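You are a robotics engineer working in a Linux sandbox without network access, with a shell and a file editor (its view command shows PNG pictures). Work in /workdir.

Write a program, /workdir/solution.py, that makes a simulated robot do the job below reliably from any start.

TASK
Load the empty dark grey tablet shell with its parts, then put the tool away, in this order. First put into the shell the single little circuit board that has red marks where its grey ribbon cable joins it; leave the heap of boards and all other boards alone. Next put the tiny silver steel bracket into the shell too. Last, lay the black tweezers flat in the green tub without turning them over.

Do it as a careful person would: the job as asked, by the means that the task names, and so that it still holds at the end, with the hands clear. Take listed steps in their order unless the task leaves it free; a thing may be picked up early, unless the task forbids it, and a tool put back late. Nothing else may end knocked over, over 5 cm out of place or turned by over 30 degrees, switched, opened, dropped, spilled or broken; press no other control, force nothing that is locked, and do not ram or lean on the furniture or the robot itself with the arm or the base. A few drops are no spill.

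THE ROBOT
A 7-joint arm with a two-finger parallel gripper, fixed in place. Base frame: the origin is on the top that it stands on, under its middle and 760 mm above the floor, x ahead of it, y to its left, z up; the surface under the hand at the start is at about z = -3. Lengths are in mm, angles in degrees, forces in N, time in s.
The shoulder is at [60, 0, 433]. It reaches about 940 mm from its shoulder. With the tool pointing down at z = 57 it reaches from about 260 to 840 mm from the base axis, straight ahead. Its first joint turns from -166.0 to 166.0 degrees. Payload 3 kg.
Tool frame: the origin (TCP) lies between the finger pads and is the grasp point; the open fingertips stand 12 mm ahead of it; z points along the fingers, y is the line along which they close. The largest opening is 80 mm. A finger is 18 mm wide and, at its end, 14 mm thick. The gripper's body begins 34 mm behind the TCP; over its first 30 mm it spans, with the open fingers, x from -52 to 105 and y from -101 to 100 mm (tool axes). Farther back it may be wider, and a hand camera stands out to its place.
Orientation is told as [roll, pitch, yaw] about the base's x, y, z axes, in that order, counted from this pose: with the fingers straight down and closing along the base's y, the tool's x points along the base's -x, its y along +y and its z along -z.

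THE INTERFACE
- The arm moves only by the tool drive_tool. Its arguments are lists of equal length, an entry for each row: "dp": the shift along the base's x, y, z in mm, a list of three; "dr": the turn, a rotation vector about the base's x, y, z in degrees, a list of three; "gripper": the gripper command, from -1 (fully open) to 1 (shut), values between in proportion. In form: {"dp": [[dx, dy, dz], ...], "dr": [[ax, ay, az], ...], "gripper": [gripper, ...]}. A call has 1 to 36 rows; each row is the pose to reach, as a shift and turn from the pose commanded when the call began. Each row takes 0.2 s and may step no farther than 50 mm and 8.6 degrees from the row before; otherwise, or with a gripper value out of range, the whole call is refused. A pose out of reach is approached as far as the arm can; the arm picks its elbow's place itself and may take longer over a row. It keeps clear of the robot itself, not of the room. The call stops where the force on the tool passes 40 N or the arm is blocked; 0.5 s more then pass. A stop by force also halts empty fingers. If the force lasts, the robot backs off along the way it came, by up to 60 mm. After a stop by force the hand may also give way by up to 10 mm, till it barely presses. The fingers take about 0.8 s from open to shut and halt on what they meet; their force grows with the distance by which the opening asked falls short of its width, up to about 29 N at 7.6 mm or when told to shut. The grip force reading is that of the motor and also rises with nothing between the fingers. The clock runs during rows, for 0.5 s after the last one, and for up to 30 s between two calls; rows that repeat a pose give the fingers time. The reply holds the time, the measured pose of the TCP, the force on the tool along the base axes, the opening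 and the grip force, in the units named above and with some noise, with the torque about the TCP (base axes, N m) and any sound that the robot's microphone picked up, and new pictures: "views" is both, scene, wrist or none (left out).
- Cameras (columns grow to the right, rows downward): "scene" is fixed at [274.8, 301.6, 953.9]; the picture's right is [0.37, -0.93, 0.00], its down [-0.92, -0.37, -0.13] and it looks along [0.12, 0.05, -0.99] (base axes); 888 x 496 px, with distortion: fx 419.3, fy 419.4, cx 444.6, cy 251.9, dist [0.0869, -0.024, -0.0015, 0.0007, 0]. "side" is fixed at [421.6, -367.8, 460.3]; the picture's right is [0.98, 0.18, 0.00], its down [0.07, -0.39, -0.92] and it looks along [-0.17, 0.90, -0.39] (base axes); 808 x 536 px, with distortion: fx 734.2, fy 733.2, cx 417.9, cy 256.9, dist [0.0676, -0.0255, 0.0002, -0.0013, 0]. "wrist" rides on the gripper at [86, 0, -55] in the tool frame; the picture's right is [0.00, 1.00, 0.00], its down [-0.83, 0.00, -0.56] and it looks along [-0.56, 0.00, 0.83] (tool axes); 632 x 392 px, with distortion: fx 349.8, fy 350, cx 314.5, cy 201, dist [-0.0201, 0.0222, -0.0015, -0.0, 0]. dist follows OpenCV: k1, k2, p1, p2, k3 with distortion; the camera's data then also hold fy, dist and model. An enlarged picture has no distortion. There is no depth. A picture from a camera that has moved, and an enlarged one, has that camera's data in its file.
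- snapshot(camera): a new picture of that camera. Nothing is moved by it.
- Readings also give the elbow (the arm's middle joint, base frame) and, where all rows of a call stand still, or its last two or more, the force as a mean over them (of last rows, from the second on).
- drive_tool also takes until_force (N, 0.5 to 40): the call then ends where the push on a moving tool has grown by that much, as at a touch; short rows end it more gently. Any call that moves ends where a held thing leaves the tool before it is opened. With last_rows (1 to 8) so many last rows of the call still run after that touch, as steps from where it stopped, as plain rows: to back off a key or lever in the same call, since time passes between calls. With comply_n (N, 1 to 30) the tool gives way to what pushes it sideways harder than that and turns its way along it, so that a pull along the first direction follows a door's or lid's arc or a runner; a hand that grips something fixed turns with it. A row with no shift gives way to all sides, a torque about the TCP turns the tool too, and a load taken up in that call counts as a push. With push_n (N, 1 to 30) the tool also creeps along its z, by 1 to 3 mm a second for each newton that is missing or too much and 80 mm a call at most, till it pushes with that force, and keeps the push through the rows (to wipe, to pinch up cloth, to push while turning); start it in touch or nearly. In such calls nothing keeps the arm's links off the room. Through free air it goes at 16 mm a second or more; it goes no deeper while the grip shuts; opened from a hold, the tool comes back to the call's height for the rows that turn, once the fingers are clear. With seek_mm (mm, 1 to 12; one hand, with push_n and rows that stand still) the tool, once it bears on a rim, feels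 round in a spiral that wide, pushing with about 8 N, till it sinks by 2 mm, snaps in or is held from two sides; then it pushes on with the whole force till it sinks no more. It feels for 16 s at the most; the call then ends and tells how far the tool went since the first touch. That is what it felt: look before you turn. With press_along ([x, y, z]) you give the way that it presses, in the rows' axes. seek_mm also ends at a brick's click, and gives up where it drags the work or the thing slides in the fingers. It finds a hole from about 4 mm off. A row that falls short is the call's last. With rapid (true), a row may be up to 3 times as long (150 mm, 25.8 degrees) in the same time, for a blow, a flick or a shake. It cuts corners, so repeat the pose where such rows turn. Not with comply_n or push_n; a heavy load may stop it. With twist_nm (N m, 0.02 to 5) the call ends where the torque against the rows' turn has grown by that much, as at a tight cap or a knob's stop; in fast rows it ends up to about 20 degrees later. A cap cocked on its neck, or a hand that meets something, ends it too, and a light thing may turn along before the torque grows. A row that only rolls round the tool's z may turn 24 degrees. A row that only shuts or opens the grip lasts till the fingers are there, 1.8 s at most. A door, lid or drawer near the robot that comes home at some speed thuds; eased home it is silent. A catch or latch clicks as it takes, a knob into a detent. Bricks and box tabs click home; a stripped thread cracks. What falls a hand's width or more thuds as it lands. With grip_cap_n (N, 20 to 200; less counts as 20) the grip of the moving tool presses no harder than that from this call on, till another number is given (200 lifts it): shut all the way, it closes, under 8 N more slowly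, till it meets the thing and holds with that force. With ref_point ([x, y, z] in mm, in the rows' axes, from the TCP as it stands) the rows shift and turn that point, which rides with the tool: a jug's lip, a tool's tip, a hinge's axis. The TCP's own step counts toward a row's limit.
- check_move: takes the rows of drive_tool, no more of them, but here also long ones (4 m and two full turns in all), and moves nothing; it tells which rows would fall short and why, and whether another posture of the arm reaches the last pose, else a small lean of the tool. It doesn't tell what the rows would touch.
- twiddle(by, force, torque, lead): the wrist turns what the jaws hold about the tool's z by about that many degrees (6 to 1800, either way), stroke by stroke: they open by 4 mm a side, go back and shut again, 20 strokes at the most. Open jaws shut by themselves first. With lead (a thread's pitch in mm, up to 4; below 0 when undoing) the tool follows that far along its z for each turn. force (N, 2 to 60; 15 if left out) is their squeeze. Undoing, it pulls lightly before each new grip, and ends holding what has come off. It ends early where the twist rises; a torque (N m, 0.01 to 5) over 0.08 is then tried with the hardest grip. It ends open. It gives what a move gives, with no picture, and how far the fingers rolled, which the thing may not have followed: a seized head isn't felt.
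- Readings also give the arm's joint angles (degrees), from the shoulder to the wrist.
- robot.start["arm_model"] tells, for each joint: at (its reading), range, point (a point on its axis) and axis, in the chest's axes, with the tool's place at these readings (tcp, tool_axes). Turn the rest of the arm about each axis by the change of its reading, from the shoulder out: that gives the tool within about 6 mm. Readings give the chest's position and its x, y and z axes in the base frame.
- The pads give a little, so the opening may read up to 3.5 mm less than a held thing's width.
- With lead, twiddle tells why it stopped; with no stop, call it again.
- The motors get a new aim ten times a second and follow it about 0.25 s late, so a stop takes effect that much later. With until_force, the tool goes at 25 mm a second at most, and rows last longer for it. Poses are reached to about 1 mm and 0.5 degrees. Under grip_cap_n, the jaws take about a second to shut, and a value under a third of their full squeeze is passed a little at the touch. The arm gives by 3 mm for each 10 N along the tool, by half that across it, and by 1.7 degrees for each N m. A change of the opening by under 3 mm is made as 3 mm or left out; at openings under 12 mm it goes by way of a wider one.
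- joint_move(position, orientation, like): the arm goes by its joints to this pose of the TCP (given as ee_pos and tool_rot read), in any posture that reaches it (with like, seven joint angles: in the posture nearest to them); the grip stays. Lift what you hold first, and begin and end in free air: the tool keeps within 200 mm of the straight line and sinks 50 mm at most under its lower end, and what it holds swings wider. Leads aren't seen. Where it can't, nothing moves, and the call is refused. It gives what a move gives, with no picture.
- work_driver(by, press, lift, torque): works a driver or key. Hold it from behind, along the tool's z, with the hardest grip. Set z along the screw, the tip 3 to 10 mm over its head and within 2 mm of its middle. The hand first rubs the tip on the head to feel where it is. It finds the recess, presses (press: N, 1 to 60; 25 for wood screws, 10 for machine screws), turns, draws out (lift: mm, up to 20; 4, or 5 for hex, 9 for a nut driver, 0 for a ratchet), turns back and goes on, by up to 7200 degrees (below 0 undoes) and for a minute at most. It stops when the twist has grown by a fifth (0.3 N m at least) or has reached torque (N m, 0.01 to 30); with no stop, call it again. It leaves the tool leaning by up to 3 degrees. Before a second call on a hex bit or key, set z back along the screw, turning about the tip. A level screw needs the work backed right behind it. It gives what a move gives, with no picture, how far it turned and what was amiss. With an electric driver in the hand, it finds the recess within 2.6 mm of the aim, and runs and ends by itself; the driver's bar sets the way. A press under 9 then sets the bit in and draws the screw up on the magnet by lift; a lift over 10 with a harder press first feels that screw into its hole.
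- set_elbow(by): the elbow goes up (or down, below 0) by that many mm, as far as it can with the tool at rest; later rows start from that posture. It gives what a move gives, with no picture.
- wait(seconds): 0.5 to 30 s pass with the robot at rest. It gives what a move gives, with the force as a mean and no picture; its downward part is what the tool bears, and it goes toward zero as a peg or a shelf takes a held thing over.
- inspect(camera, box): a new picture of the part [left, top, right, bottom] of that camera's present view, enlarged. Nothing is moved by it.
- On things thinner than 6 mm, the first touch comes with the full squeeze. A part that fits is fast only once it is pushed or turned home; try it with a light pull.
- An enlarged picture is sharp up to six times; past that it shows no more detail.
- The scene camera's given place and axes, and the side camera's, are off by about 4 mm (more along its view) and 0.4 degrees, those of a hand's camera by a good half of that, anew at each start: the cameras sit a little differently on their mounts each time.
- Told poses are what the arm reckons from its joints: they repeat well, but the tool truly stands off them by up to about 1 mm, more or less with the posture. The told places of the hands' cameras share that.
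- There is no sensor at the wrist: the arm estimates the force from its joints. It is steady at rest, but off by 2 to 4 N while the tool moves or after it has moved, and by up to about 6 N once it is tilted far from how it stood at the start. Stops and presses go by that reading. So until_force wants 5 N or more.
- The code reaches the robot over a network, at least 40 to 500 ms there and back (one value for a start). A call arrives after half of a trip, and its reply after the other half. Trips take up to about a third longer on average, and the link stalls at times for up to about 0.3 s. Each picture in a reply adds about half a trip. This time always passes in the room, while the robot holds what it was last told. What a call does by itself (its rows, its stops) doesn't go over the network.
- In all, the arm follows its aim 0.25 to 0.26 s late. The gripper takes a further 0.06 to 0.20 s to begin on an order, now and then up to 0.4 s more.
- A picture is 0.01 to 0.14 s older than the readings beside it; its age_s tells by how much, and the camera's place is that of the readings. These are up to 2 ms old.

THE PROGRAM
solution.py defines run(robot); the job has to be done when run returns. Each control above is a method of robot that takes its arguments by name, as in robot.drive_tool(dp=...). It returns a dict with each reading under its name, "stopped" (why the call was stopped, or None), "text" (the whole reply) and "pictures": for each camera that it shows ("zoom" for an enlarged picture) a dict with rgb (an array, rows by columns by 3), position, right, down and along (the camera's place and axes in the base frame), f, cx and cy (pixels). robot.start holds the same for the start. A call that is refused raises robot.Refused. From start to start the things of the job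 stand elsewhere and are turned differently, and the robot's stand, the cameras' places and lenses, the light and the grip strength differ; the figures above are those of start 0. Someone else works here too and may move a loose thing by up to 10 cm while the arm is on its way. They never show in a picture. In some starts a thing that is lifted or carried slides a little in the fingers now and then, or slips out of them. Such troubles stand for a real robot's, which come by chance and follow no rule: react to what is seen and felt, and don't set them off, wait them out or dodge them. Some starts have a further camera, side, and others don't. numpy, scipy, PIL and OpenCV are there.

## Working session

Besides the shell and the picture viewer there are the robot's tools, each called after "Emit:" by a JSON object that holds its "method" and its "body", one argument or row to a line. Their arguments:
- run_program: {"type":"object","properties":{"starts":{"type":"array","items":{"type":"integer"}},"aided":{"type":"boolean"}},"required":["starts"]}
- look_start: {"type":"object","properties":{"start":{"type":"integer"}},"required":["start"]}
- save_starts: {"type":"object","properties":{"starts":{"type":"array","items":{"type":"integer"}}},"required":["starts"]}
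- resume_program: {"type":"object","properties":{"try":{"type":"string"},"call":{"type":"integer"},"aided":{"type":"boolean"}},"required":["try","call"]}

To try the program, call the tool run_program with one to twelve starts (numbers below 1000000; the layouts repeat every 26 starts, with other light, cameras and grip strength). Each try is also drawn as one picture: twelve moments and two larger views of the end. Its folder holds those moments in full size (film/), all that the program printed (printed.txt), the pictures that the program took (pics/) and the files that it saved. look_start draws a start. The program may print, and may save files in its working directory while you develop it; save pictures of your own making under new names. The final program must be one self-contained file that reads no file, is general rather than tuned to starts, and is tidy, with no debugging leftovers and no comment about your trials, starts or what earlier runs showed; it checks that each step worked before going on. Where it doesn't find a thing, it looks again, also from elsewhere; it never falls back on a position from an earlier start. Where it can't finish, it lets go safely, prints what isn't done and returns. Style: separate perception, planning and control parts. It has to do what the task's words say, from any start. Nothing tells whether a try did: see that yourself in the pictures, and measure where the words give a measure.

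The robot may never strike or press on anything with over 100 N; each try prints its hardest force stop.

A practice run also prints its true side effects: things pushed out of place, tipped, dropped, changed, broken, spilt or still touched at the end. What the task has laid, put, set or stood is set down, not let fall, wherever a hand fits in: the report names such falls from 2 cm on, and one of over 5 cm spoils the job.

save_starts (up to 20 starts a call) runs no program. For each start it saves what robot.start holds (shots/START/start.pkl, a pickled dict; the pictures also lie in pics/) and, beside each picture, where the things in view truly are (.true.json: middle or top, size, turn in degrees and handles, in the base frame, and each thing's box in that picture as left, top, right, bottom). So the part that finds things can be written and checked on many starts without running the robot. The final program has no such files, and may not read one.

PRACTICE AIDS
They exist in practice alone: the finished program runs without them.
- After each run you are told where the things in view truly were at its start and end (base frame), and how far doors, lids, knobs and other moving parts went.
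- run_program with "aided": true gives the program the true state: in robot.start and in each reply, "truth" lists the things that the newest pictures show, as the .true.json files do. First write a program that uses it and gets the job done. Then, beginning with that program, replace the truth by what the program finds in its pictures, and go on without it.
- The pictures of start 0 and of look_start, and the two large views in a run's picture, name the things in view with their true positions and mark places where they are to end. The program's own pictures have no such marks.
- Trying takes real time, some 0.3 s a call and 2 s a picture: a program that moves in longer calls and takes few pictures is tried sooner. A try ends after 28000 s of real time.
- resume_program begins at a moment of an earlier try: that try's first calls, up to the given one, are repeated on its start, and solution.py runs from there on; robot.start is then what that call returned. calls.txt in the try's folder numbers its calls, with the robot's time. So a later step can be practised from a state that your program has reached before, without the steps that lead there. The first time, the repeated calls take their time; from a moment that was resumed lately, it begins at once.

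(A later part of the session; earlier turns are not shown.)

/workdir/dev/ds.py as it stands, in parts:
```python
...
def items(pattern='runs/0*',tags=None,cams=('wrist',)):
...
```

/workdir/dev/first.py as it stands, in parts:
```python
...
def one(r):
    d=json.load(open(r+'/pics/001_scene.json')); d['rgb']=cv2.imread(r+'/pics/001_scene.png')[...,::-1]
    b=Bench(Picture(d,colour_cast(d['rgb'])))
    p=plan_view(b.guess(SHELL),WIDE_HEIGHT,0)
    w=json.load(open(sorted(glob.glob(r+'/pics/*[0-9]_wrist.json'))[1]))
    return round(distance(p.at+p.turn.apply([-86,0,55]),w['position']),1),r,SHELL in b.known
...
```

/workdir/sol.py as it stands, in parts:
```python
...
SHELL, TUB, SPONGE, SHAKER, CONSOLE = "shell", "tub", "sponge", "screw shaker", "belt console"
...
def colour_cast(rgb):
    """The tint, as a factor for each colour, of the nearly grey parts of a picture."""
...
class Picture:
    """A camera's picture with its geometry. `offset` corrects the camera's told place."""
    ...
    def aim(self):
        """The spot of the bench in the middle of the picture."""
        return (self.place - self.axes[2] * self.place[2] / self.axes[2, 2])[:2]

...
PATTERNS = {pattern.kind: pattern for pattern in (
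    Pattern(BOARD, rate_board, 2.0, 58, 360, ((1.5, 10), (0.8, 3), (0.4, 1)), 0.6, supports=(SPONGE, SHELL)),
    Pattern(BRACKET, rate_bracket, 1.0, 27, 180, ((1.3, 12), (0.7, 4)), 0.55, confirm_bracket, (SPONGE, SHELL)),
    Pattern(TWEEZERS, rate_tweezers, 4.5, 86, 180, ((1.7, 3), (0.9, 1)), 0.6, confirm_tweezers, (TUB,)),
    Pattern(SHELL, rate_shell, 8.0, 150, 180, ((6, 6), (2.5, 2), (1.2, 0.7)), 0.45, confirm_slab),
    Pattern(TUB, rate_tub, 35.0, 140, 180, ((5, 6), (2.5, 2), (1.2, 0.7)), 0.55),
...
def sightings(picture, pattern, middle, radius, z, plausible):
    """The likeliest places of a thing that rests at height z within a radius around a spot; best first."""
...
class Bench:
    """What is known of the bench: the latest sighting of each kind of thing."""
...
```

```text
truly, at the end (base frame, mm): returned board middle [486.0, 176.0, 5.0], turned -113.0 degrees; tablet shell middle [457.0, 145.0, 5.0], turned 137.0 degrees; steel bracket middle [431.0, 148.0, 5.0], turned 86.0 degrees; tweezers middle [656.0, 49.0, 6.0], turned -135.0 degrees; green pass tub inside top [658.0, 49.0, 2.0], turned 135.0 degrees; ribbon cable middle [467.0, 134.0, 4.0], turned to 0.6 degrees (shut 0.0, open 120.0); foam sheet middle [457.0, 149.0, 0.0], its own corners [[633.0, 189.0, 1.0], [486.0, 307.0, 1.0], [281.0, 110.0, -2.0], [428.0, -8.0, -2.0]], 100% lying open; ribbon cable middle [441.0, 73.0, 5.0], turned to -2.7 degrees (shut 0.0, open 120.0); wrist strap middle [469.0, 339.0, 11.0], its own corners [[501.0, 341.0, 1.0], [501.0, 337.0, 1.0], [501.0, 337.0, 22.0], [501.0, 341.0, 22.0]], 17% lying open; charging board middle [352.0, 328.0, 1.0], turned 97.0 degrees; charging board middle [333.0, 341.0, 13.0], turned 83.0 degrees; strap snap middle [506.0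, 339.0, 11.0], turned -1.0 degrees; charging board middle [309.0, 328.0, 3.0], turned 81.0 degrees; charging board middle [346.0, 351.0, 5.0], turned 87.0 degrees; charging board middle [326.0, 361.0, 15.0], turned 75.0 degrees; charging board middle [374.0, 364.0, 2.0], turned 80.0 degrees
truly, parts that move: ribbon cable turns from 0 (shut) to 120 (open) degrees: 4.4 at the start, 0.6 to 4.4 on the way, 0.6 at the end; ribbon cable turns from 0 (shut) to 120 (open) degrees: 4.4 at the start, 4.3 to 4.4 on the way, 4.3 at the end; ribbon cable turns from 0 (shut) to 120 (open) degrees: 8.2 at the start, 8.2 to 8.6 on the way, 8.6 at the end; tweezer leg turns from 0 (shut) to 3 (open) degrees: -0 at the start, -0 to 2.8 on the way, -0 at the end; ribbon cable turns from 0 (shut) to 120 (open) degrees: -8.6 at the start, -8.6 to -8.6 on the way, -8.6 at the end; ribbon cable turns from 0 (shut) to 120 (open) degrees: 8.7 at the start, 8.7 to 8.7 on the way, 8.7 at the end; ribbon cable turns from 0 (shut) to 120 (open) degrees: 4.4 at the start, 3.7 to 4.4 on the way, 3.7 at the end; ribbon cable turns from 0 (shut) to 120 (open) degrees: 8.8 at the start, 8.8 to 8.8 on the way, 8.8 at the end
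Done: board into the shell.
Done: bracket into the shell.
Done: tweezers into the tub.

start 256: the program ran to its end; ended at 249 s after 90 calls; force stops 0; side effects: none; picture: runs/052_start256/film.png
truly, at the start (base frame, mm): returned board middle [270.0, 720.0, 34.0], turned 0.0 degrees; tablet shell middle [272.0, 493.0, 5.0], turned 169.0 degrees; steel bracket middle [256.0, 679.0, 34.0], turned 72.0 degrees; tweezers middle [614.0, 543.0, 4.0], turned -145.0 degrees; green pass tub inside top [430.0, 500.0, 2.0], turned -180.0 degrees; wrist strap middle [91.0, 572.0, 11.0], its own corners [[114.0, 595.0, 1.0], [116.0, 593.0, 1.0], [116.0, 593.0, 22.0], [113.0, 595.0, 22.0]], 17% lying open; charging board middle [-5.0, 477.0, 13.0], turned 128.0 degrees; charging board middle [17.0, 481.0, 1.0], turned 142.0 degrees; foam sheet middle [217.0, 429.0, 0.0], its own corners [[314.0, 582.0, 1.0], [127.0, 561.0, 1.0], [121.0, 276.0, -2.0], [308.0, 297.0, -2.0]], 100% lying open; charging board middle [-20.0, 506.0, 19.0], turned 126.0 degrees; charging board middle [-4.0, 493.0, 5.0], turned 132.0 degrees; charging board middle [-25.0, 486.0, 15.0], turned 120.0 degrees; charging board middle [-12.0, 531.0, 17.0], turned 133.0 degrees; charging board middle [-16.0, 499.0, 11.0], turned 122.0 degrees; strap snap middle [119.0, 598.0, 11.0], turned 44.0 degrees; charging board middle [7.0, 522.0, 2.0], turned 125.0 degrees
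truly, at the end (base frame, mm): returned board middle [245.0, 468.0, 5.0], turned 48.0 degrees; tablet shell middle [272.0, 494.0, 5.0], turned 169.0 degrees; steel bracket middle [257.0, 529.0, 5.0], turned 49.0 degrees; tweezers middle [430.0, 500.0, 6.0], turned -90.0 degrees; green pass tub inside top [430.0, 500.0, 2.0], turned -180.0 degrees; ribbon cable middle [276.0, 503.0, 4.0], turned to 0.6 degrees (shut 0.0, open 120.0); ribbon cable middle [320.0, 552.0, 4.0], turned to -0.6 degrees (shut 0.0, open 120.0); foam sheet middle [217.0, 429.0, 0.0], its own corners [[314.0, 582.0, 1.0], [127.0, 561.0, 1.0], [121.0, 276.0, -2.0], [308.0, 297.0, -2.0]], 100% lying open; strap snap middle [119.0, 598.0, 11.0], turned 44.0 degrees; green pass tub middle [430.0, 500.0, 18.0], turned -180.0 degrees; tweezer leg middle [427.0, 501.0, 6.0], turned to -0.0 degrees (shut 0.0, open 3.0); wrist strap middle [91.0, 572.0, 11.0], its own corners [[114.0, 595.0, 1.0], [116.0, 593.0, 1.0], [116.0, 593.0, 22.0], [113.0, 595.0, 22.0]], 17% lying open; sponge middle [269.0, 695.0, 16.0]; earth cord middle [103.0, 692.0, 2.0]; charging board middle [17.0, 481.0, 1.0], turned 142.0 degrees; charging board middle [7.0, 522.0, 2.0], turned 125.0 degrees
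truly, parts that move: ribbon cable turns from 0 (shut) to 120 (open) degrees: 4.4 at the start, 4.4 to 4.4 on the way, 4.4 at the end; ribbon cable turns from 0 (shut) to 120 (open) degrees: 8.1 at the start, 8.1 to 8.7 on the way, 8.7 at the end; ribbon cable turns from 0 (shut) to 120 (open) degrees: -8.6 at the start, -8.6 to -8.6 on the way, -8.6 at the end; ribbon cable turns from 0 (shut) to 120 (open) degrees: 4.3 at the start, 4.3 to 4.3 on the way, 4.3 at the end; ribbon cable turns from 0 (shut) to 120 (open) degrees: 8.9 at the start, 8.9 to 8.9 on the way, 8.9 at the end; ribbon cable turns from 0 (shut) to 120 (open) degrees: 4 at the start, 4 to 5.4 on the way, 5.4 at the end; ribbon cable turns from 0 (shut) to 120 (open) degrees: 9.1 at the start, 9.1 to 9.1 on the way, 9.1 at the end; ribbon cable turns from 0 (shut) to 120 (open) degrees: 9.3 at the start, 9.3 to 9.3 on the way, 9.3 at the end
Done: board into the shell.
Done: bracket into the shell.
Done: tweezers into the tub.

start 257: the program ran to its end; ended at 226 s after 88 calls; force stops 0; side effects: none; picture: runs/052_start257/film.png
truly, at the start (base frame, mm): returned board middle [-20.0, -730.0, 34.0], turned 90.0 degrees; tablet shell middle [209.0, -796.0, 5.0], turned 77.0 degrees; steel bracket middle [35.0, -730.0, 34.0], turned -90.0 degrees; tweezers middle [42.0, -676.0, 4.0], turned 179.0 degrees; green pass tub inside top [200.0, -570.0, 2.0], turned -90.0 degrees; screw shaker middle [-10.0, -365.0, 15.0], turned -70.0 degrees; ribbon cable middle [-20.0, -619.0, 21.0], turned to 8.2 degrees (shut 0.0, open 120.0); ribbon cable middle [-20.0, -684.0, 31.0], turned to 4.4 degrees (shut 0.0, open 120.0)
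truly, at the end (base frame, mm): returned board middle [186.0, -772.0, 5.0], turned -43.0 degrees; tablet shell middle [209.0, -796.0, 5.0], turned 77.0 degrees; steel bracket middle [251.0, -771.0, 5.0], turned -13.0 degrees; tweezers middle [198.0, -571.0, 6.0], turned -180.0 degrees; green pass tub inside top [200.0, -570.0, 2.0], turned -90.0 degrees; ribbon cable middle [220.0, -804.0, 4.0], turned to 0.6 degrees (shut 0.0, open 120.0); foam sheet middle [271.0, -783.0, 0.0], its own corners [[118.0, -686.0, 1.0], [139.0, -873.0, 1.0], [424.0, -879.0, -2.0], [403.0, -692.0, -2.0]], 100% lying open; ribbon cable middle [268.0, -849.0, 4.0], turned to -0.6 degrees (shut 0.0, open 120.0); strap snap middle [102.0, -881.0, 11.0], turned 134.0 degrees; wrist strap middle [128.0, -909.0, 11.0], its own corners [[104.0, -886.0, 1.0], [107.0, -884.0, 1.0], [107.0, -884.0, 22.0], [104.0, -887.0, 22.0]], 17% lying open; green pass tub middle [200.0, -570.0, 18.0], turned -90.0 degrees; tweezer leg middle [200.0, -568.0, 6.0], turned to -0.0 degrees (shut 0.0, open 3.0); charging board middle [219.0, -983.0, 1.0], turned -128.0 degrees; sponge middle [0.0, -730.0, 16.0]; charging board middle [223.0, -1006.0, 13.0], turned -142.0 degrees; charging board middle [178.0, -993.0, 2.0], turned -145.0 degrees
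truly, parts that move: ribbon cable turns from 0 (shut) to 120 (open) degrees: 8.2 at the start, 8.2 to 8.8 on the way, 8.8 at the end; ribbon cable turns from 0 (shut) to 120 (open) degrees: 4.4 at the start, 4.4 to 4.4 on the way, 4.4 at the end; tweezer leg turns from 0 (shut) to 3 (open) degrees: -0 at the start, -0 to 2.8 on the way, -0 at the end; ribbon cable turns from 0 (shut) to 120 (open) degrees: -8.6 at the start, -8.6 to -8.6 on the way, -8.6 at the end; ribbon cable turns from 0 (shut) to 120 (open) degrees: 3.9 at the start, 3.9 to 3.9 on the way, 3.9 at the end; ribbon cable turns from 0 (shut) to 120 (open) degrees: 8.9 at the start, 8.9 to 9.2 on the way, 9.2 at the end; ribbon cable turns from 0 (shut) to 120 (open) degrees: 15.4 at the start, 15.4 to 15.4 on the way, 15.4 at the end; ribbon cable turns from 0 (shut) to 120 (open) degrees: 6.6 at the start, 6.6 to 6.6 on the way, 6.6 at the end
Done: board into the shell.
Done: bracket into the shell.
Done: tweezers into the tub.

start 258: the program ran to its end; ended at 246 s after 104 calls; force stops 0; side effects: none; picture: runs/052_start258/film.png
truly, at the start (base frame, mm): returned board middle [270.0, 720.0, 34.0], turned 0.0 degrees; tablet shell middle [276.0, 498.0, 5.0], turned 11.0 degrees; steel bracket middle [270.0, 665.0, 34.0], turned 180.0 degrees; tweezers middle [425.0, 760.0, 4.0], turned 135.0 degrees; green pass tub inside top [430.0, 500.0, 2.0], turned 180.0 degrees; charging board middle [-36.0, 447.0, 10.0], turned 116.0 degrees; face-down charging board middle [-88.0, 441.0, 8.0], turned 90.0 degrees; face-down charging board middle [-53.0, 444.0, 5.0], turned 109.0 degrees; charging board middle [-37.0, 423.0, 3.0], turned 112.0 degrees; charging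 board middle [-56.0, 476.0, 14.0], turned 105.0 degrees; face-down charging board middle [-77.0, 423.0, 2.0], turned 97.0 degrees; charging board middle [-80.0, 477.0, 14.0], turned 87.0 degrees; charging board middle [-77.0, 457.0, 7.0], turned 96.0 degrees; charging board middle [-25.0, 486.0, 15.0], turned 120.0 degrees; face-down charging board middle [-96.0, 482.0, 15.0], turned 83.0 degrees; charging board middle [-5.0, 477.0, 13.0], turned 128.0 degrees
truly, at the end (base frame, mm): returned board middle [261.0, 538.0, 5.0], turned -59.0 degrees; tablet shell middle [276.0, 498.0, 5.0], turned 11.0 degrees; steel bracket middle [261.0, 465.0, 5.0], turned 121.0 degrees; tweezers middle [428.0, 501.0, 6.0], turned 90.0 degrees; green pass tub inside top [430.0, 500.0, 2.0], turned 180.0 degrees; ribbon cable middle [319.0, 442.0, 6.0], turned to -4.5 degrees (shut 0.0, open 120.0); ribbon cable middle [285.0, 498.0, 4.0], turned to 0.6 degrees (shut 0.0, open 120.0); foam sheet middle [218.0, 429.0, 0.0], its own corners [[314.0, 581.0, 1.0], [127.0, 561.0, 1.0], [121.0, 276.0, -2.0], [308.0, 297.0, -2.0]], 100% lying open; green pass tub middle [430.0, 500.0, 18.0], turned 180.0 degrees; tweezer leg middle [431.0, 499.0, 6.0], turned to -0.0 degrees (shut 0.0, open 3.0); strap snap middle [119.0, 598.0, 11.0], turned 44.0 degrees; wrist strap middle [92.0, 571.0, 11.0], its own corners [[114.0, 595.0, 1.0], [117.0, 593.0, 1.0], [116.0, 592.0, 22.0], [114.0, 595.0, 22.0]], 17% lying open; sponge middle [270.0, 700.0, 16.0]; charging board middle [17.0, 481.0, 1.0], turned 142.0 degrees; charging board middle [-5.0, 477.0, 13.0], turned 128.0 degrees; charging board middle [7.0, 522.0, 2.0], turned 125.0 degrees
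truly, parts that move: ribbon cable turns from 0 (shut) to 120 (open) degrees: 4.4 at the start, 4.4 to 4.4 on the way, 4.4 at the end; ribbon cable turns from 0 (shut) to 120 (open) degrees: 8.2 at the start, 8.2 to 8.8 on the way, 8.8 at the end; tweezer leg turns from 0 (shut) to 3 (open) degrees: -0 at the start, -0 to 2.8 on the way, -0 at the end; ribbon cable turns from 0 (shut) to 120 (open) degrees: -8.6 at the start, -8.6 to -8.6 on the way, -8.6 at the end; ribbon cable turns from 0 (shut) to 120 (open) degrees: 4.2 at the start, 4.2 to 4.2 on the way, 4.2 at the end; ribbon cable turns from 0 (shut) to 120 (open) degrees: 8.9 at the start, 8.9 to 8.9 on the way, 8.9 at the end; ribbon cable turns from 0 (shut) to 120 (open) degrees: 4.9 at the start, 4.9 to 4.9 on the way, 4.9 at the end; ribbon cable turns from 0 (shut) to 120 (open) degrees: 9.1 at the start, 9.1 to 9.1 on the way, 9.1 at the end
Done: board into the shell.
Done: bracket into the shell.
Done: tweezers into the tub.

start 259: the program ran to its end; ended at 230 s after 88 calls; force stops 0; side effects: none; picture: runs/052_start259/film.png
truly, at the start (base frame, mm): returned board middle [-20.0, -780.0, 34.0], turned 90.0 degrees; tablet shell middle [203.0, -820.0, 5.0], turned -103.0 degrees; steel bracket middle [35.0, -780.0, 34.0], turned -90.0 degrees; tweezers middle [79.0, -708.0, 4.0], turned -97.0 degrees; green pass tub inside top [200.0, -620.0, 2.0], turned -90.0 degrees; screw shaker middle [-10.0, -415.0, 15.0], turned -70.0 degrees; emergency stop middle [231.0, -335.0, 86.0], slid to 0.0 (shut 0.0, open 6.0); belt stop button middle [225.0, -253.0, 62.0], slid to -0.0 (shut 0.0, open 4.0); belt start button middle [225.0, -203.0, 62.0], slid to -0.0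 (shut 0.0, open 4.0); belt speed dial middle [289.0, -265.0, 65.0], turned to 0.0 degrees (shut 0.0, open 90.0); green pass tub middle [200.0, -620.0, 18.0], turned -90.0 degrees; ribbon cable middle [-20.0, -669.0, 21.0], turned to 8.2 degrees (shut 0.0, open 120.0); belt mains switch middle [289.0, -203.0, 65.0], turned to 90.0 degrees (shut 0.0, open 90.0); tweezer leg middle [77.0, -706.0, 4.0], turned to -0.0 degrees (shut 0.0, open 3.0); ribbon cable middle [-20.0, -734.0, 31.0], turned to 4.4 degrees (shut 0.0, open 120.0); sponge middle [0.0, -780.0, 16.0]
truly, at the end (base frame, mm): returned board middle [177.0, -792.0, 5.0], turned -43.0 degrees; tablet shell middle [203.0, -820.0, 5.0], turned -103.0 degrees; steel bracket middle [241.0, -793.0, 5.0], turned -14.0 degrees; tweezers middle [198.0, -617.0, 6.0], turned 0.0 degrees; green pass tub inside top [200.0, -620.0, 2.0], turned -90.0 degrees; ribbon cable middle [211.0, -824.0, 4.0], turned to 0.6 degrees (shut 0.0, open 120.0); foam sheet middle [271.0, -833.0, 0.0], its own corners [[118.0, -736.0, 1.0], [139.0, -923.0, 1.0], [424.0, -929.0, -2.0], [403.0, -742.0, -2.0]], 100% lying open; ribbon cable middle [259.0, -869.0, 5.0], turned to -2.7 degrees (shut 0.0, open 120.0); green pass tub middle [200.0, -620.0, 18.0], turned -90.0 degrees; tweezer leg middle [197.0, -620.0, 6.0], turned to -0.0 degrees (shut 0.0, open 3.0); strap snap middle [102.0, -931.0, 11.0], turned 134.0 degrees; wrist strap middle [128.0, -959.0, 11.0], its own corners [[105.0, -936.0, 1.0], [107.0, -934.0, 1.0], [107.0, -934.0, 22.0], [105.0, -937.0, 22.0]], 17% lying open; sponge middle [0.0, -780.0, 16.0]; charging board middle [219.0, -1033.0, 1.0], turned -128.0 degrees; charging board middle [223.0, -1055.0, 13.0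], turned -142.0 degrees; charging board middle [178.0, -1043.0, 2.0], turned -145.0 degrees
truly, parts that move: emergency stop slides from 0 (shut) to 6 (open) mm: 0 at the start, 0 to 0 on the way, 0 at the end; belt stop button slides from 0 (shut) to 4 (open) mm: -0 at the start, -0 to -0 on the way, -0 at the end; belt start button slides from 0 (shut) to 4 (open) mm: -0 at the start, -0 to -0 on the way, -0 at the end; belt speed dial turns from 0 (shut) to 90 (open) degrees: 0 at the start, 0 to 0 on the way, 0 at the end; ribbon cable turns from 0 (shut) to 120 (open) degrees: 8.2 at the start, 8.2 to 8.9 on the way, 8.9 at the end; belt mains switch turns from 0 (shut) to 90 (open) degrees: 90 at the start, 90 to 90 on the way, 90 at the end; tweezer leg turns from 0 (shut) to 3 (open) degrees: -0 at the start, -0 to 2.8 on the way, -0 at the end; ribbon cable turns from 0 (shut) to 120 (open) degrees: 4.4 at the start, 4.4 to 4.4 on the way, 4.4 at the end
Done: board into the shell.
Done: bracket into the shell.
Done: tweezers into the tub.

start 263: the program ran to its end; ended at 312 s after 129 calls; force stops 0; side effects: none; picture: runs/052_start263/film.png
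truly, at the start (base frame, mm): returned board middle [670.0, -620.0, 34.0], turned -90.0 degrees; tablet shell middle [440.0, -573.0, 5.0], turned 97.0 degrees; steel bracket middle [624.0, -597.0, 34.0], turned -148.0 degrees; tweezers middle [529.0, -705.0, 4.0], turned -10.0 degrees; green pass tub inside top [450.0, -780.0, 2.0], turned 90.0 degrees; cover tray middle [610.0, -68.0, 185.0], turned -89.0 degrees; foam tray middle [606.0, -65.0, 144.0], turned 91.0 degrees; foam tray middle [600.0, -67.0, 103.0], turned 90.0 degrees; ribbon cable middle [478.0, -260.0, 14.0], turned to -2.4 degrees (shut 0.0, open 120.0); ribbon cable middle [543.0, -268.0, 13.0], turned to 0.8 degrees (shut 0.0, open 120.0); ribbon cable middle [492.0, -273.0, 13.0], turned to 4.0 degrees (shut 0.0, open 120.0); ribbon cable middle [538.0, -274.0, 14.0], turned to -4.6 degrees (shut 0.0, open 120.0); ribbon cable middle [502.0, -262.0, 10.0], turned to 4.2 degrees (shut 0.0, open 120.0); ribbon cable middle [534.0, -263.0, 11.0], turned to -4.2 degrees (shut 0.0, open 120.0); ribbon cable middle [533.0, -269.0, 10.0], turned to 3.3 degrees (shut 0.0, open 120.0); ribbon cable middle [515.0, -276.0, 10.0], turned to 4.3 degrees (shut 0.0, open 120.0)
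truly, at the end (base frame, mm): returned board middle [465.0, -551.0, 5.0], turned -141.0 degrees; tablet shell middle [444.0, -577.0, 5.0], turned 104.0 degrees; steel bracket middle [448.0, -605.0, 5.0], turned -155.0 degrees; tweezers middle [392.0, -757.0, 6.0], turned -22.0 degrees; green pass tub inside top [411.0, -765.0, 2.0], turned 89.0 degrees; ribbon cable middle [429.0, -580.0, 4.0], turned to 0.6 degrees (shut 0.0, open 120.0); ribbon cable middle [378.0, -621.0, 5.0], turned to -3.3 degrees (shut 0.0, open 120.0); foam sheet middle [379.0, -567.0, 0.0], its own corners [[532.0, -664.0, 1.0], [511.0, -477.0, 1.0], [226.0, -471.0, -2.0], [247.0, -658.0, -2.0]], 100% lying open; green pass tub middle [411.0, -765.0, 18.0], turned 89.0 degrees; tweezer leg middle [389.0, -759.0, 6.0], turned to -0.0 degrees (shut 0.0, open 3.0); strap snap middle [548.0, -469.0, 11.0], turned -46.0 degrees; wrist strap middle [522.0, -441.0, 11.0], its own corners [[545.0, -464.0, 1.0], [543.0, -466.0, 1.0], [543.0, -466.0, 22.0], [545.0, -463.0, 22.0]], 17% lying open; sponge middle [638.0, -593.0, 16.0]; charging board middle [431.0, -367.0, 1.0], turned 52.0 degrees; charging board middle [472.0, -357.0, 2.0], turned 35.0 degrees; charging board middle [427.0, -345.0, 13.0], turned 38.0 degrees
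truly, parts that move: ribbon cable turns from 0 (shut) to 120 (open) degrees: -2.4 at the start, -2.4 to -2.4 on the way, -2.4 at the end; ribbon cable turns from 0 (shut) to 120 (open) degrees: 0.8 at the start, 0.8 to 0.8 on the way, 0.8 at the end; ribbon cable turns from 0 (shut) to 120 (open) degrees: 4 at the start, 4 to 4 on the way, 4 at the end; ribbon cable turns from 0 (shut) to 120 (open) degrees: -4.6 at the start, -4.6 to -4.6 on the way, -4.6 at the end; ribbon cable turns from 0 (shut) to 120 (open) degrees: 4.2 at the start, 4.2 to 4.2 on the way, 4.2 at the end; ribbon cable turns from 0 (shut) to 120 (open) degrees: -4.2 at the start, -4.2 to -4.2 on the way, -4.2 at the end; ribbon cable turns from 0 (shut) to 120 (open) degrees: 3.3 at the start, 3.3 to 3.3 on the way, 3.3 at the end; ribbon cable turns from 0 (shut) to 120 (open) degrees: 4.3 at the start, 4.3 to 4.3 on the way, 4.3 at the end
Done: board into the shell.
Done: bracket into the shell.
Done: tweezers into the tub.
```

```bash
cd /workdir && cp sol.py final_v2.py && python3 - <<'E'
import glob,json,cv2,numpy as np
from solution import *
r='runs/052_start247'
def load(f):
    d=json.load(open(f[:-4]+'.json')); d['rgb']=cv2.imread(f)[...,::-1]; return d
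cast=colour_cast(load(r+'/pics/000_wrist.png')['rgb']); print('wrist cast',cast)
d=load(r+'/pics/001_scene.png'); b=Bench(Picture(d,colour_cast(d['rgb']))); print({k:(t.xy.round(),round(t.score,2)) for k,t in b.known.items()})
ims=[]
for f in [r+'/pics/001_scene.png']+sorted(glob.glob(r+'/pics/*_wrist.png')):
    d=load(f); P=Picture(d,cast if 'wrist' in f else colour_cast(d['rgb']))
    s=sightings(P,PATTERNS[SHELL],np.array([121,426.]),30,0,lambda t:True)
    print(f[-13:],P.aim().round(),colour_cast(d['rgb']).round(2),[(t.xy.round(),round(t.yaw),round(t.score,2)) for t in s[:1]])
    im=cv2.resize(cv2.imread(f),(316,196),interpolation=cv2.INTER_AREA); cv2.putText(im,f[-13:-4],(3,12),0,.4,(0,255,255),1); ims.append(im)
ims=(ims+[0*ims[0]]*16)[:16]
cv2.imwrite('v/a.png',np.vstack([np.hstack(ims[i:i+4]) for i in range(0,16,4)]))
E
```

```text
wrist cast [1. 1. 1.]
{'tub': (array([336., 508.]), 0.86), 'shell': (array([129., 433.]), 0.71), 'belt console': (array([678., 442.]), 0.7), 'sponge': (array([176., 707.]), 0.52), 'tweezers': (array([434., 551.]), np.float64(0.92))}
001_scene.png [270. 472.] [1.01 1.   0.98] [(array([128., 433.]), 91, 0.71)]
000_wrist.png [341. 378.] [1. 1. 1.] [(array([112., 430.]), 88, 0.06)]
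006_wrist.png [155. 457.] [0.87 1.   1.02] []
009_wrist.png [103. 461.] [0.95 1.   0.97] []
012_wrist.png [164. 423.] [1. 1. 1.] []
014_wrist.png [161. 462.] [0.88 1.   1.01] []
019_wrist.png [391. 462.] [1. 1. 1.] [(array([ 71., 413.]), 170, 0.12)]
022_wrist.png [160. 692.] [0.87 1.   1.03] [(array([ 66., 421.]), 100, 0.13)]
027_wrist.png [415. 249.] [1. 1. 1.] [(array([ 72., 417.]), 105, 0.13)]
030_wrist.png [391. 692.] [1. 1. 1.] [(array([ 96., 366.]), -8, 0.05)]
032_wrist.png [620. 463.] [1. 1. 1.] [(array([ 93., 370.]), -8, 0.05)]
035_wrist.png [395. 928.] [1. 1. 1.] [(array([ 96., 363.]), -8, 0.05)]
038_wrist.png [621. 235.] [1.07 1.   0.98] [(array([ 93., 373.]), -8, 0.05)]
040_wrist.png [619. 692.] [1. 1. 1.] [(array([ 93., 366.]), -8, 0.05)]
```

View /workdir/v/a.png

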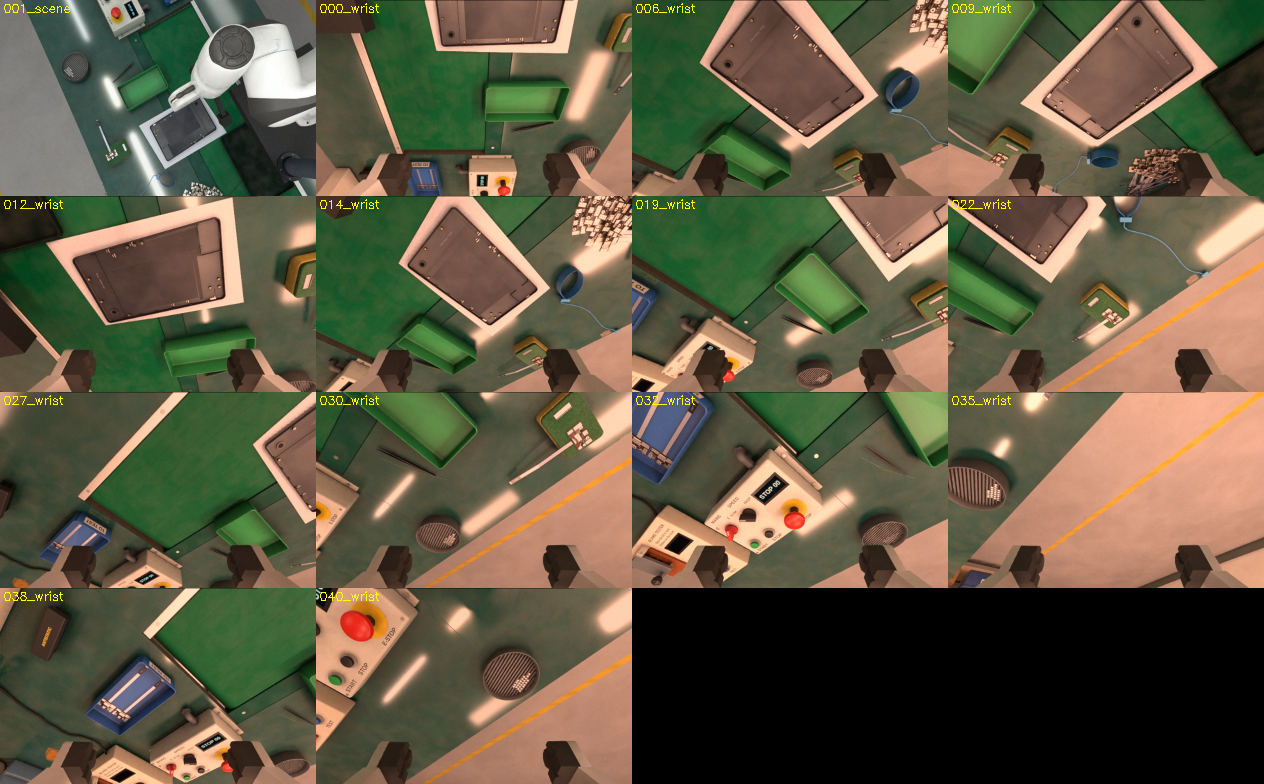

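```bash
cd /workdir && cat src/20_picture.py
```

```text
# ======================================================================================
# Perception
# ======================================================================================

PAD_EDGES = np.array([[-9, 10.5, -10], [-9, 10.5, 6.4], [-9, 1.5, 14.5]])   # hand axes, y from the pad's face
FINGER_HULL = np.vstack([grid([-10, 10], [-3, 17], [-14, 5]), grid([-13, 13], [-3, 34], [22])])


def colour_cast(rgb):
    """The tint, as a factor for each colour, of the nearly grey parts of a picture."""
    pixels = np.asarray(rgb, np.float32)[::2, ::2].reshape(-1, 3)
    pixels = pixels[(pixels.min(axis=1) > 90) & (pixels.max(axis=1) < 240)]
    tints, cast = pixels / pixels[:, 1:2], np.ones(3, np.float32)
    for tolerance in (0.16, 0.1, 0.07):
        grey = tints[np.abs(tints - cast).max(axis=1) < tolerance]
        if len(grey) > 100:
            cast = np.median(grey, axis=0)
    return cast


class Picture:
    """A camera's picture with its geometry. `offset` corrects the camera's told place."""

    def __init__(self, data, cast=1.0, offset=0.0):
        rgb = np.asarray(data["rgb"], np.float32)
        self.rgb = np.where(rgb > 248, rgb, np.minimum(rgb / cast, 255))
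        self.usable = np.ones(self.rgb.shape[:2], np.float32)
        self.usable[:2] = 0
        self.place = np.asarray(data["position"], float) + offset
        self.axes = np.array([data["right"], data["down"], data["along"]], float)
        self.focal = np.array([data["f"], data.get("fy", data["f"])], float)
        self.centre = np.array([data["cx"], data["cy"]], float)
        self.distortion = np.asarray(data.get("dist", np.zeros(5)), float)

    def project(self, points):
        """The pixels at which points appear; far off the picture for those out of view."""
        local = (np.asarray(points, float) - self.place) @ self.axes.T
        x, y = (np.clip(local[..., i] / np.maximum(local[..., 2], 1e-6), -1.5, 1.5) for i in (0, 1))
        k1, k2, p1, p2, k3 = self.distortion
        r2 = x * x + y * y
        gain = 1 + r2 * (k1 + r2 * (k2 + r2 * k3))
        bent = np.stack([x * gain + 2 * p1 * x * y + p2 * (r2 + 2 * x * x),
                         y * gain + 2 * p2 * x * y + p1 * (r2 + 2 * y * y)], axis=-1)
        return bent * self.focal + self.centre

    def aim(self):
        """The spot of the bench in the middle of the picture."""
        return (self.place - self.axes[2] * self.place[2] / self.axes[2, 2])[:2]

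    def frames(self, thing):
        """Whether the whole top of the thing is within the picture's borders."""
        pixels = self.project(np.insert(thing.outline(), 2, thing.z + SIZE[thing.kind][2], axis=1))
        return bool(np.all((pixels > 0) & (pixels < self.usable.shape[::-1])))

    def hide(self, points):
        """Marks the part of the picture that a body with these corners covers as unusable."""
        cv2.fillConvexPoly(self.usable, cv2.convexHull(self.project(points).astype(np.int32)), 0)

    def sample(self, places, z):
        """The colours seen at a grid of places on a level plane, and which of them the picture shows."""
        pixels = self.project(np.insert(places, 2, z, axis=2)).astype(np.float32)
        rgb = cv2.remap(self.rgb, pixels, None, cv2.INTER_LINEAR, borderMode=cv2.BORDER_REPLICATE)
        return rgb, cv2.remap(self.usable, pixels, None, cv2.INTER_NEAREST)


def on_fingers(points, pose, opening):
    """Points given for one finger, in the base frame for each of the two."""
    return [pose.turn.apply((points + [0, opening / 2, 0]) * [1, side, 1]) + pose.at for side in (1, -1)]


def board_hulls(board):
    """The corners of a board and of its ribbon, which hangs down to the bench from a raised one."""
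    heights = np.maximum(board.z + np.repeat([2, -4, -18], 2), 4)
    return (np.insert(board.to_base(corners(14, 23)), 2, board.z + 2, axis=1),
            np.column_stack([board.to_base(grid([13, 80, 148], [-6, 6])), heights]))


def find_mount_error(data, pose, opening):
    """How far the wrist camera sits from its told place, in hand axes, from where it shows the pads."""
    picture = Picture(data)
    light = np.log(picture.rgb.mean(axis=2) + 20)
    pads, seen = on_fingers(PAD_EDGES, pose, opening), []
    for pad in pads:
        upper, corner, lower = picture.project(pad)
        wedge = np.zeros((61, 61), np.float32)
        cv2.fillConvexPoly(wedge, np.int32([4 * (upper - corner), (0, 0), 4 * (lower - corner)]) + 30, 1)
        edges = ndimage.gaussian_filter(wedge, 3) - ndimage.gaussian_filter(wedge, 0.8)
        match = cv2.filter2D(light, -1, edges - np.abs(edges) * edges.sum() / np.abs(edges).sum())
        rows, columns = np.indices(match.shape)
        match[np.hypot(columns - corner[0], rows - corner[1]) > 32] = -np.inf
        seen.append(np.unravel_index(match.argmax(), match.shape)[::-1])

    def misfit(error):
        return (picture.project([pad[1] - pose.turn.apply(error) for pad in pads]) - seen).ravel()

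    fit = optimize.least_squares(misfit, np.zeros(3))
    return fit.x if np.abs(fit.fun).max() < 5 else np.zeros(3)
```

```bash
cd /workdir && ls runs | tail -20 && cat src/10_model.py
```

```text
048_start414213
048_start577215
048_start693147
048_start866025
048_start909091
049_start48
050_start48
051_start48
052_start235
052_start237
052_start240
052_start242
052_start247
052_start252
052_start254
052_start256
052_start257
052_start258
052_start259
052_start263
"""Loads the tablet shell with the marked board and the bracket, then lays the tweezers in the tub.

Parts: things and geometry, perception, planning, control, and the job that ties them together.
Lengths are in mm, angles in degrees, forces in N, places in the robot's base frame.
"""
import contextlib
import itertools
from dataclasses import dataclass, replace
from functools import cached_property
from typing import Callable

import cv2
import numpy as np
from scipy import ndimage, optimize
from scipy.spatial.transform import Rotation

# ======================================================================================
# Things and geometry
# ======================================================================================

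PARTS = BOARD, BRACKET, TWEEZERS = "board", "bracket", "tweezers"
SHELL, TUB, SPONGE, SHAKER, CONSOLE = "shell", "tub", "sponge", "screw shaker", "belt console"

# Length along the thing's own x, width and height. The board's x runs along its ribbon,
# that of the tweezers towards their tips.
SIZE = {
    BOARD: (26, 44, 3.5), BRACKET: (26, 8, 3), TWEEZERS: (120, 7, 9), SHELL: (236, 146, 9),
    TUB: (190, 100, 35), SPONGE: (92, 67, 32), SHAKER: (110, 110, 30), CONSOLE: (208, 146, 58),
}
RIBBON_LENGTH, RIBBON_WIDTH = 132, 8
FLOOR = {SHELL: 3.0, TUB: 2.0, SPONGE: 32.0}                      # height at which they bear a load
FLAT = {SHELL: (72, 60), TUB: (84, 38), SPONGE: (41, 27)}         # half sizes of the level part
SHELL_INSIDE = (108, 62)
STOP_BUTTON = (56, -36)


def spin(yaw):
    """The 2 x 2 matrix of a turn in the plane."""
    c, s = np.cos(np.radians(yaw)), np.sin(np.radians(yaw))
    return np.array([[c, -s], [s, c]])


def distance(a, b):
    return float(np.linalg.norm(np.subtract(a, b)))


def wrap(angle, period=360.0):
    return (angle + period / 2) % period - period / 2


def corners(half_x, half_y):
    return np.array([[1, 1], [-1, 1], [-1, -1], [1, -1]]) * [half_x, half_y]


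def grid(*axes):
    """All combinations of the given coordinates, one to a row."""
    return np.stack(np.meshgrid(*axes, indexing="ij"), -1).reshape(-1, len(axes)).astype(float)


@dataclass(frozen=True, eq=False)
class Thing:
    """Where a thing lies: its middle, its turn and the height of what it rests on."""
    kind: str
    xy: np.ndarray
    yaw: float
    z: float = 0.0
    score: float = 0.0

    def to_base(self, points):
        return np.asarray(points, float) @ spin(self.yaw).T + self.xy

    def to_own(self, points):
        return (np.asarray(points, float) - self.xy) @ spin(self.yaw)

    def covers(self, points, margin=0.0):
        return bool(np.all(np.abs(self.to_own(points)) <= np.array(SIZE[self.kind][:2]) / 2 + margin))

    def rides_on(self, support):
        return self.kind in PARTS and support.kind not in PARTS and support.covers(self.xy)

    def outline(self):
        return self.to_base(corners(SIZE[self.kind][0] / 2, SIZE[self.kind][1] / 2))

    def underside(self):
        points = self.to_base(grid(np.linspace(-0.5, 0.5, 13), np.linspace(-0.5, 0.5, 7)) * SIZE[self.kind][:2])
        return np.insert(points, 2, self.z, axis=1)

    def shift_from(self, other):
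        """How far a corner of this sighting lies from the nearest corner of the other, at most."""
        gaps = np.linalg.norm(self.outline()[:, None] - other.outline()[None], axis=2)
        return float(gaps.min(axis=1).max())


@dataclass(frozen=True, eq=False)
class Pose:
    """A pose of the hand. Hand axes: x the way the camera faces, y across the fingers, z up."""
    at: np.ndarray
    yaw: float
    pitch: float = 0.0
    roll: float = 0.0

    @property
    def turn(self):
        return Rotation.from_euler("xyz", [self.roll, self.pitch, self.yaw], degrees=True)

    def shifted(self, by):
        return replace(self, at=self.at + by)

    def raised(self, by):
        return self.shifted([0, 0, by])

    def at_height(self, z):
        return self.raised(z - self.at[2])
```

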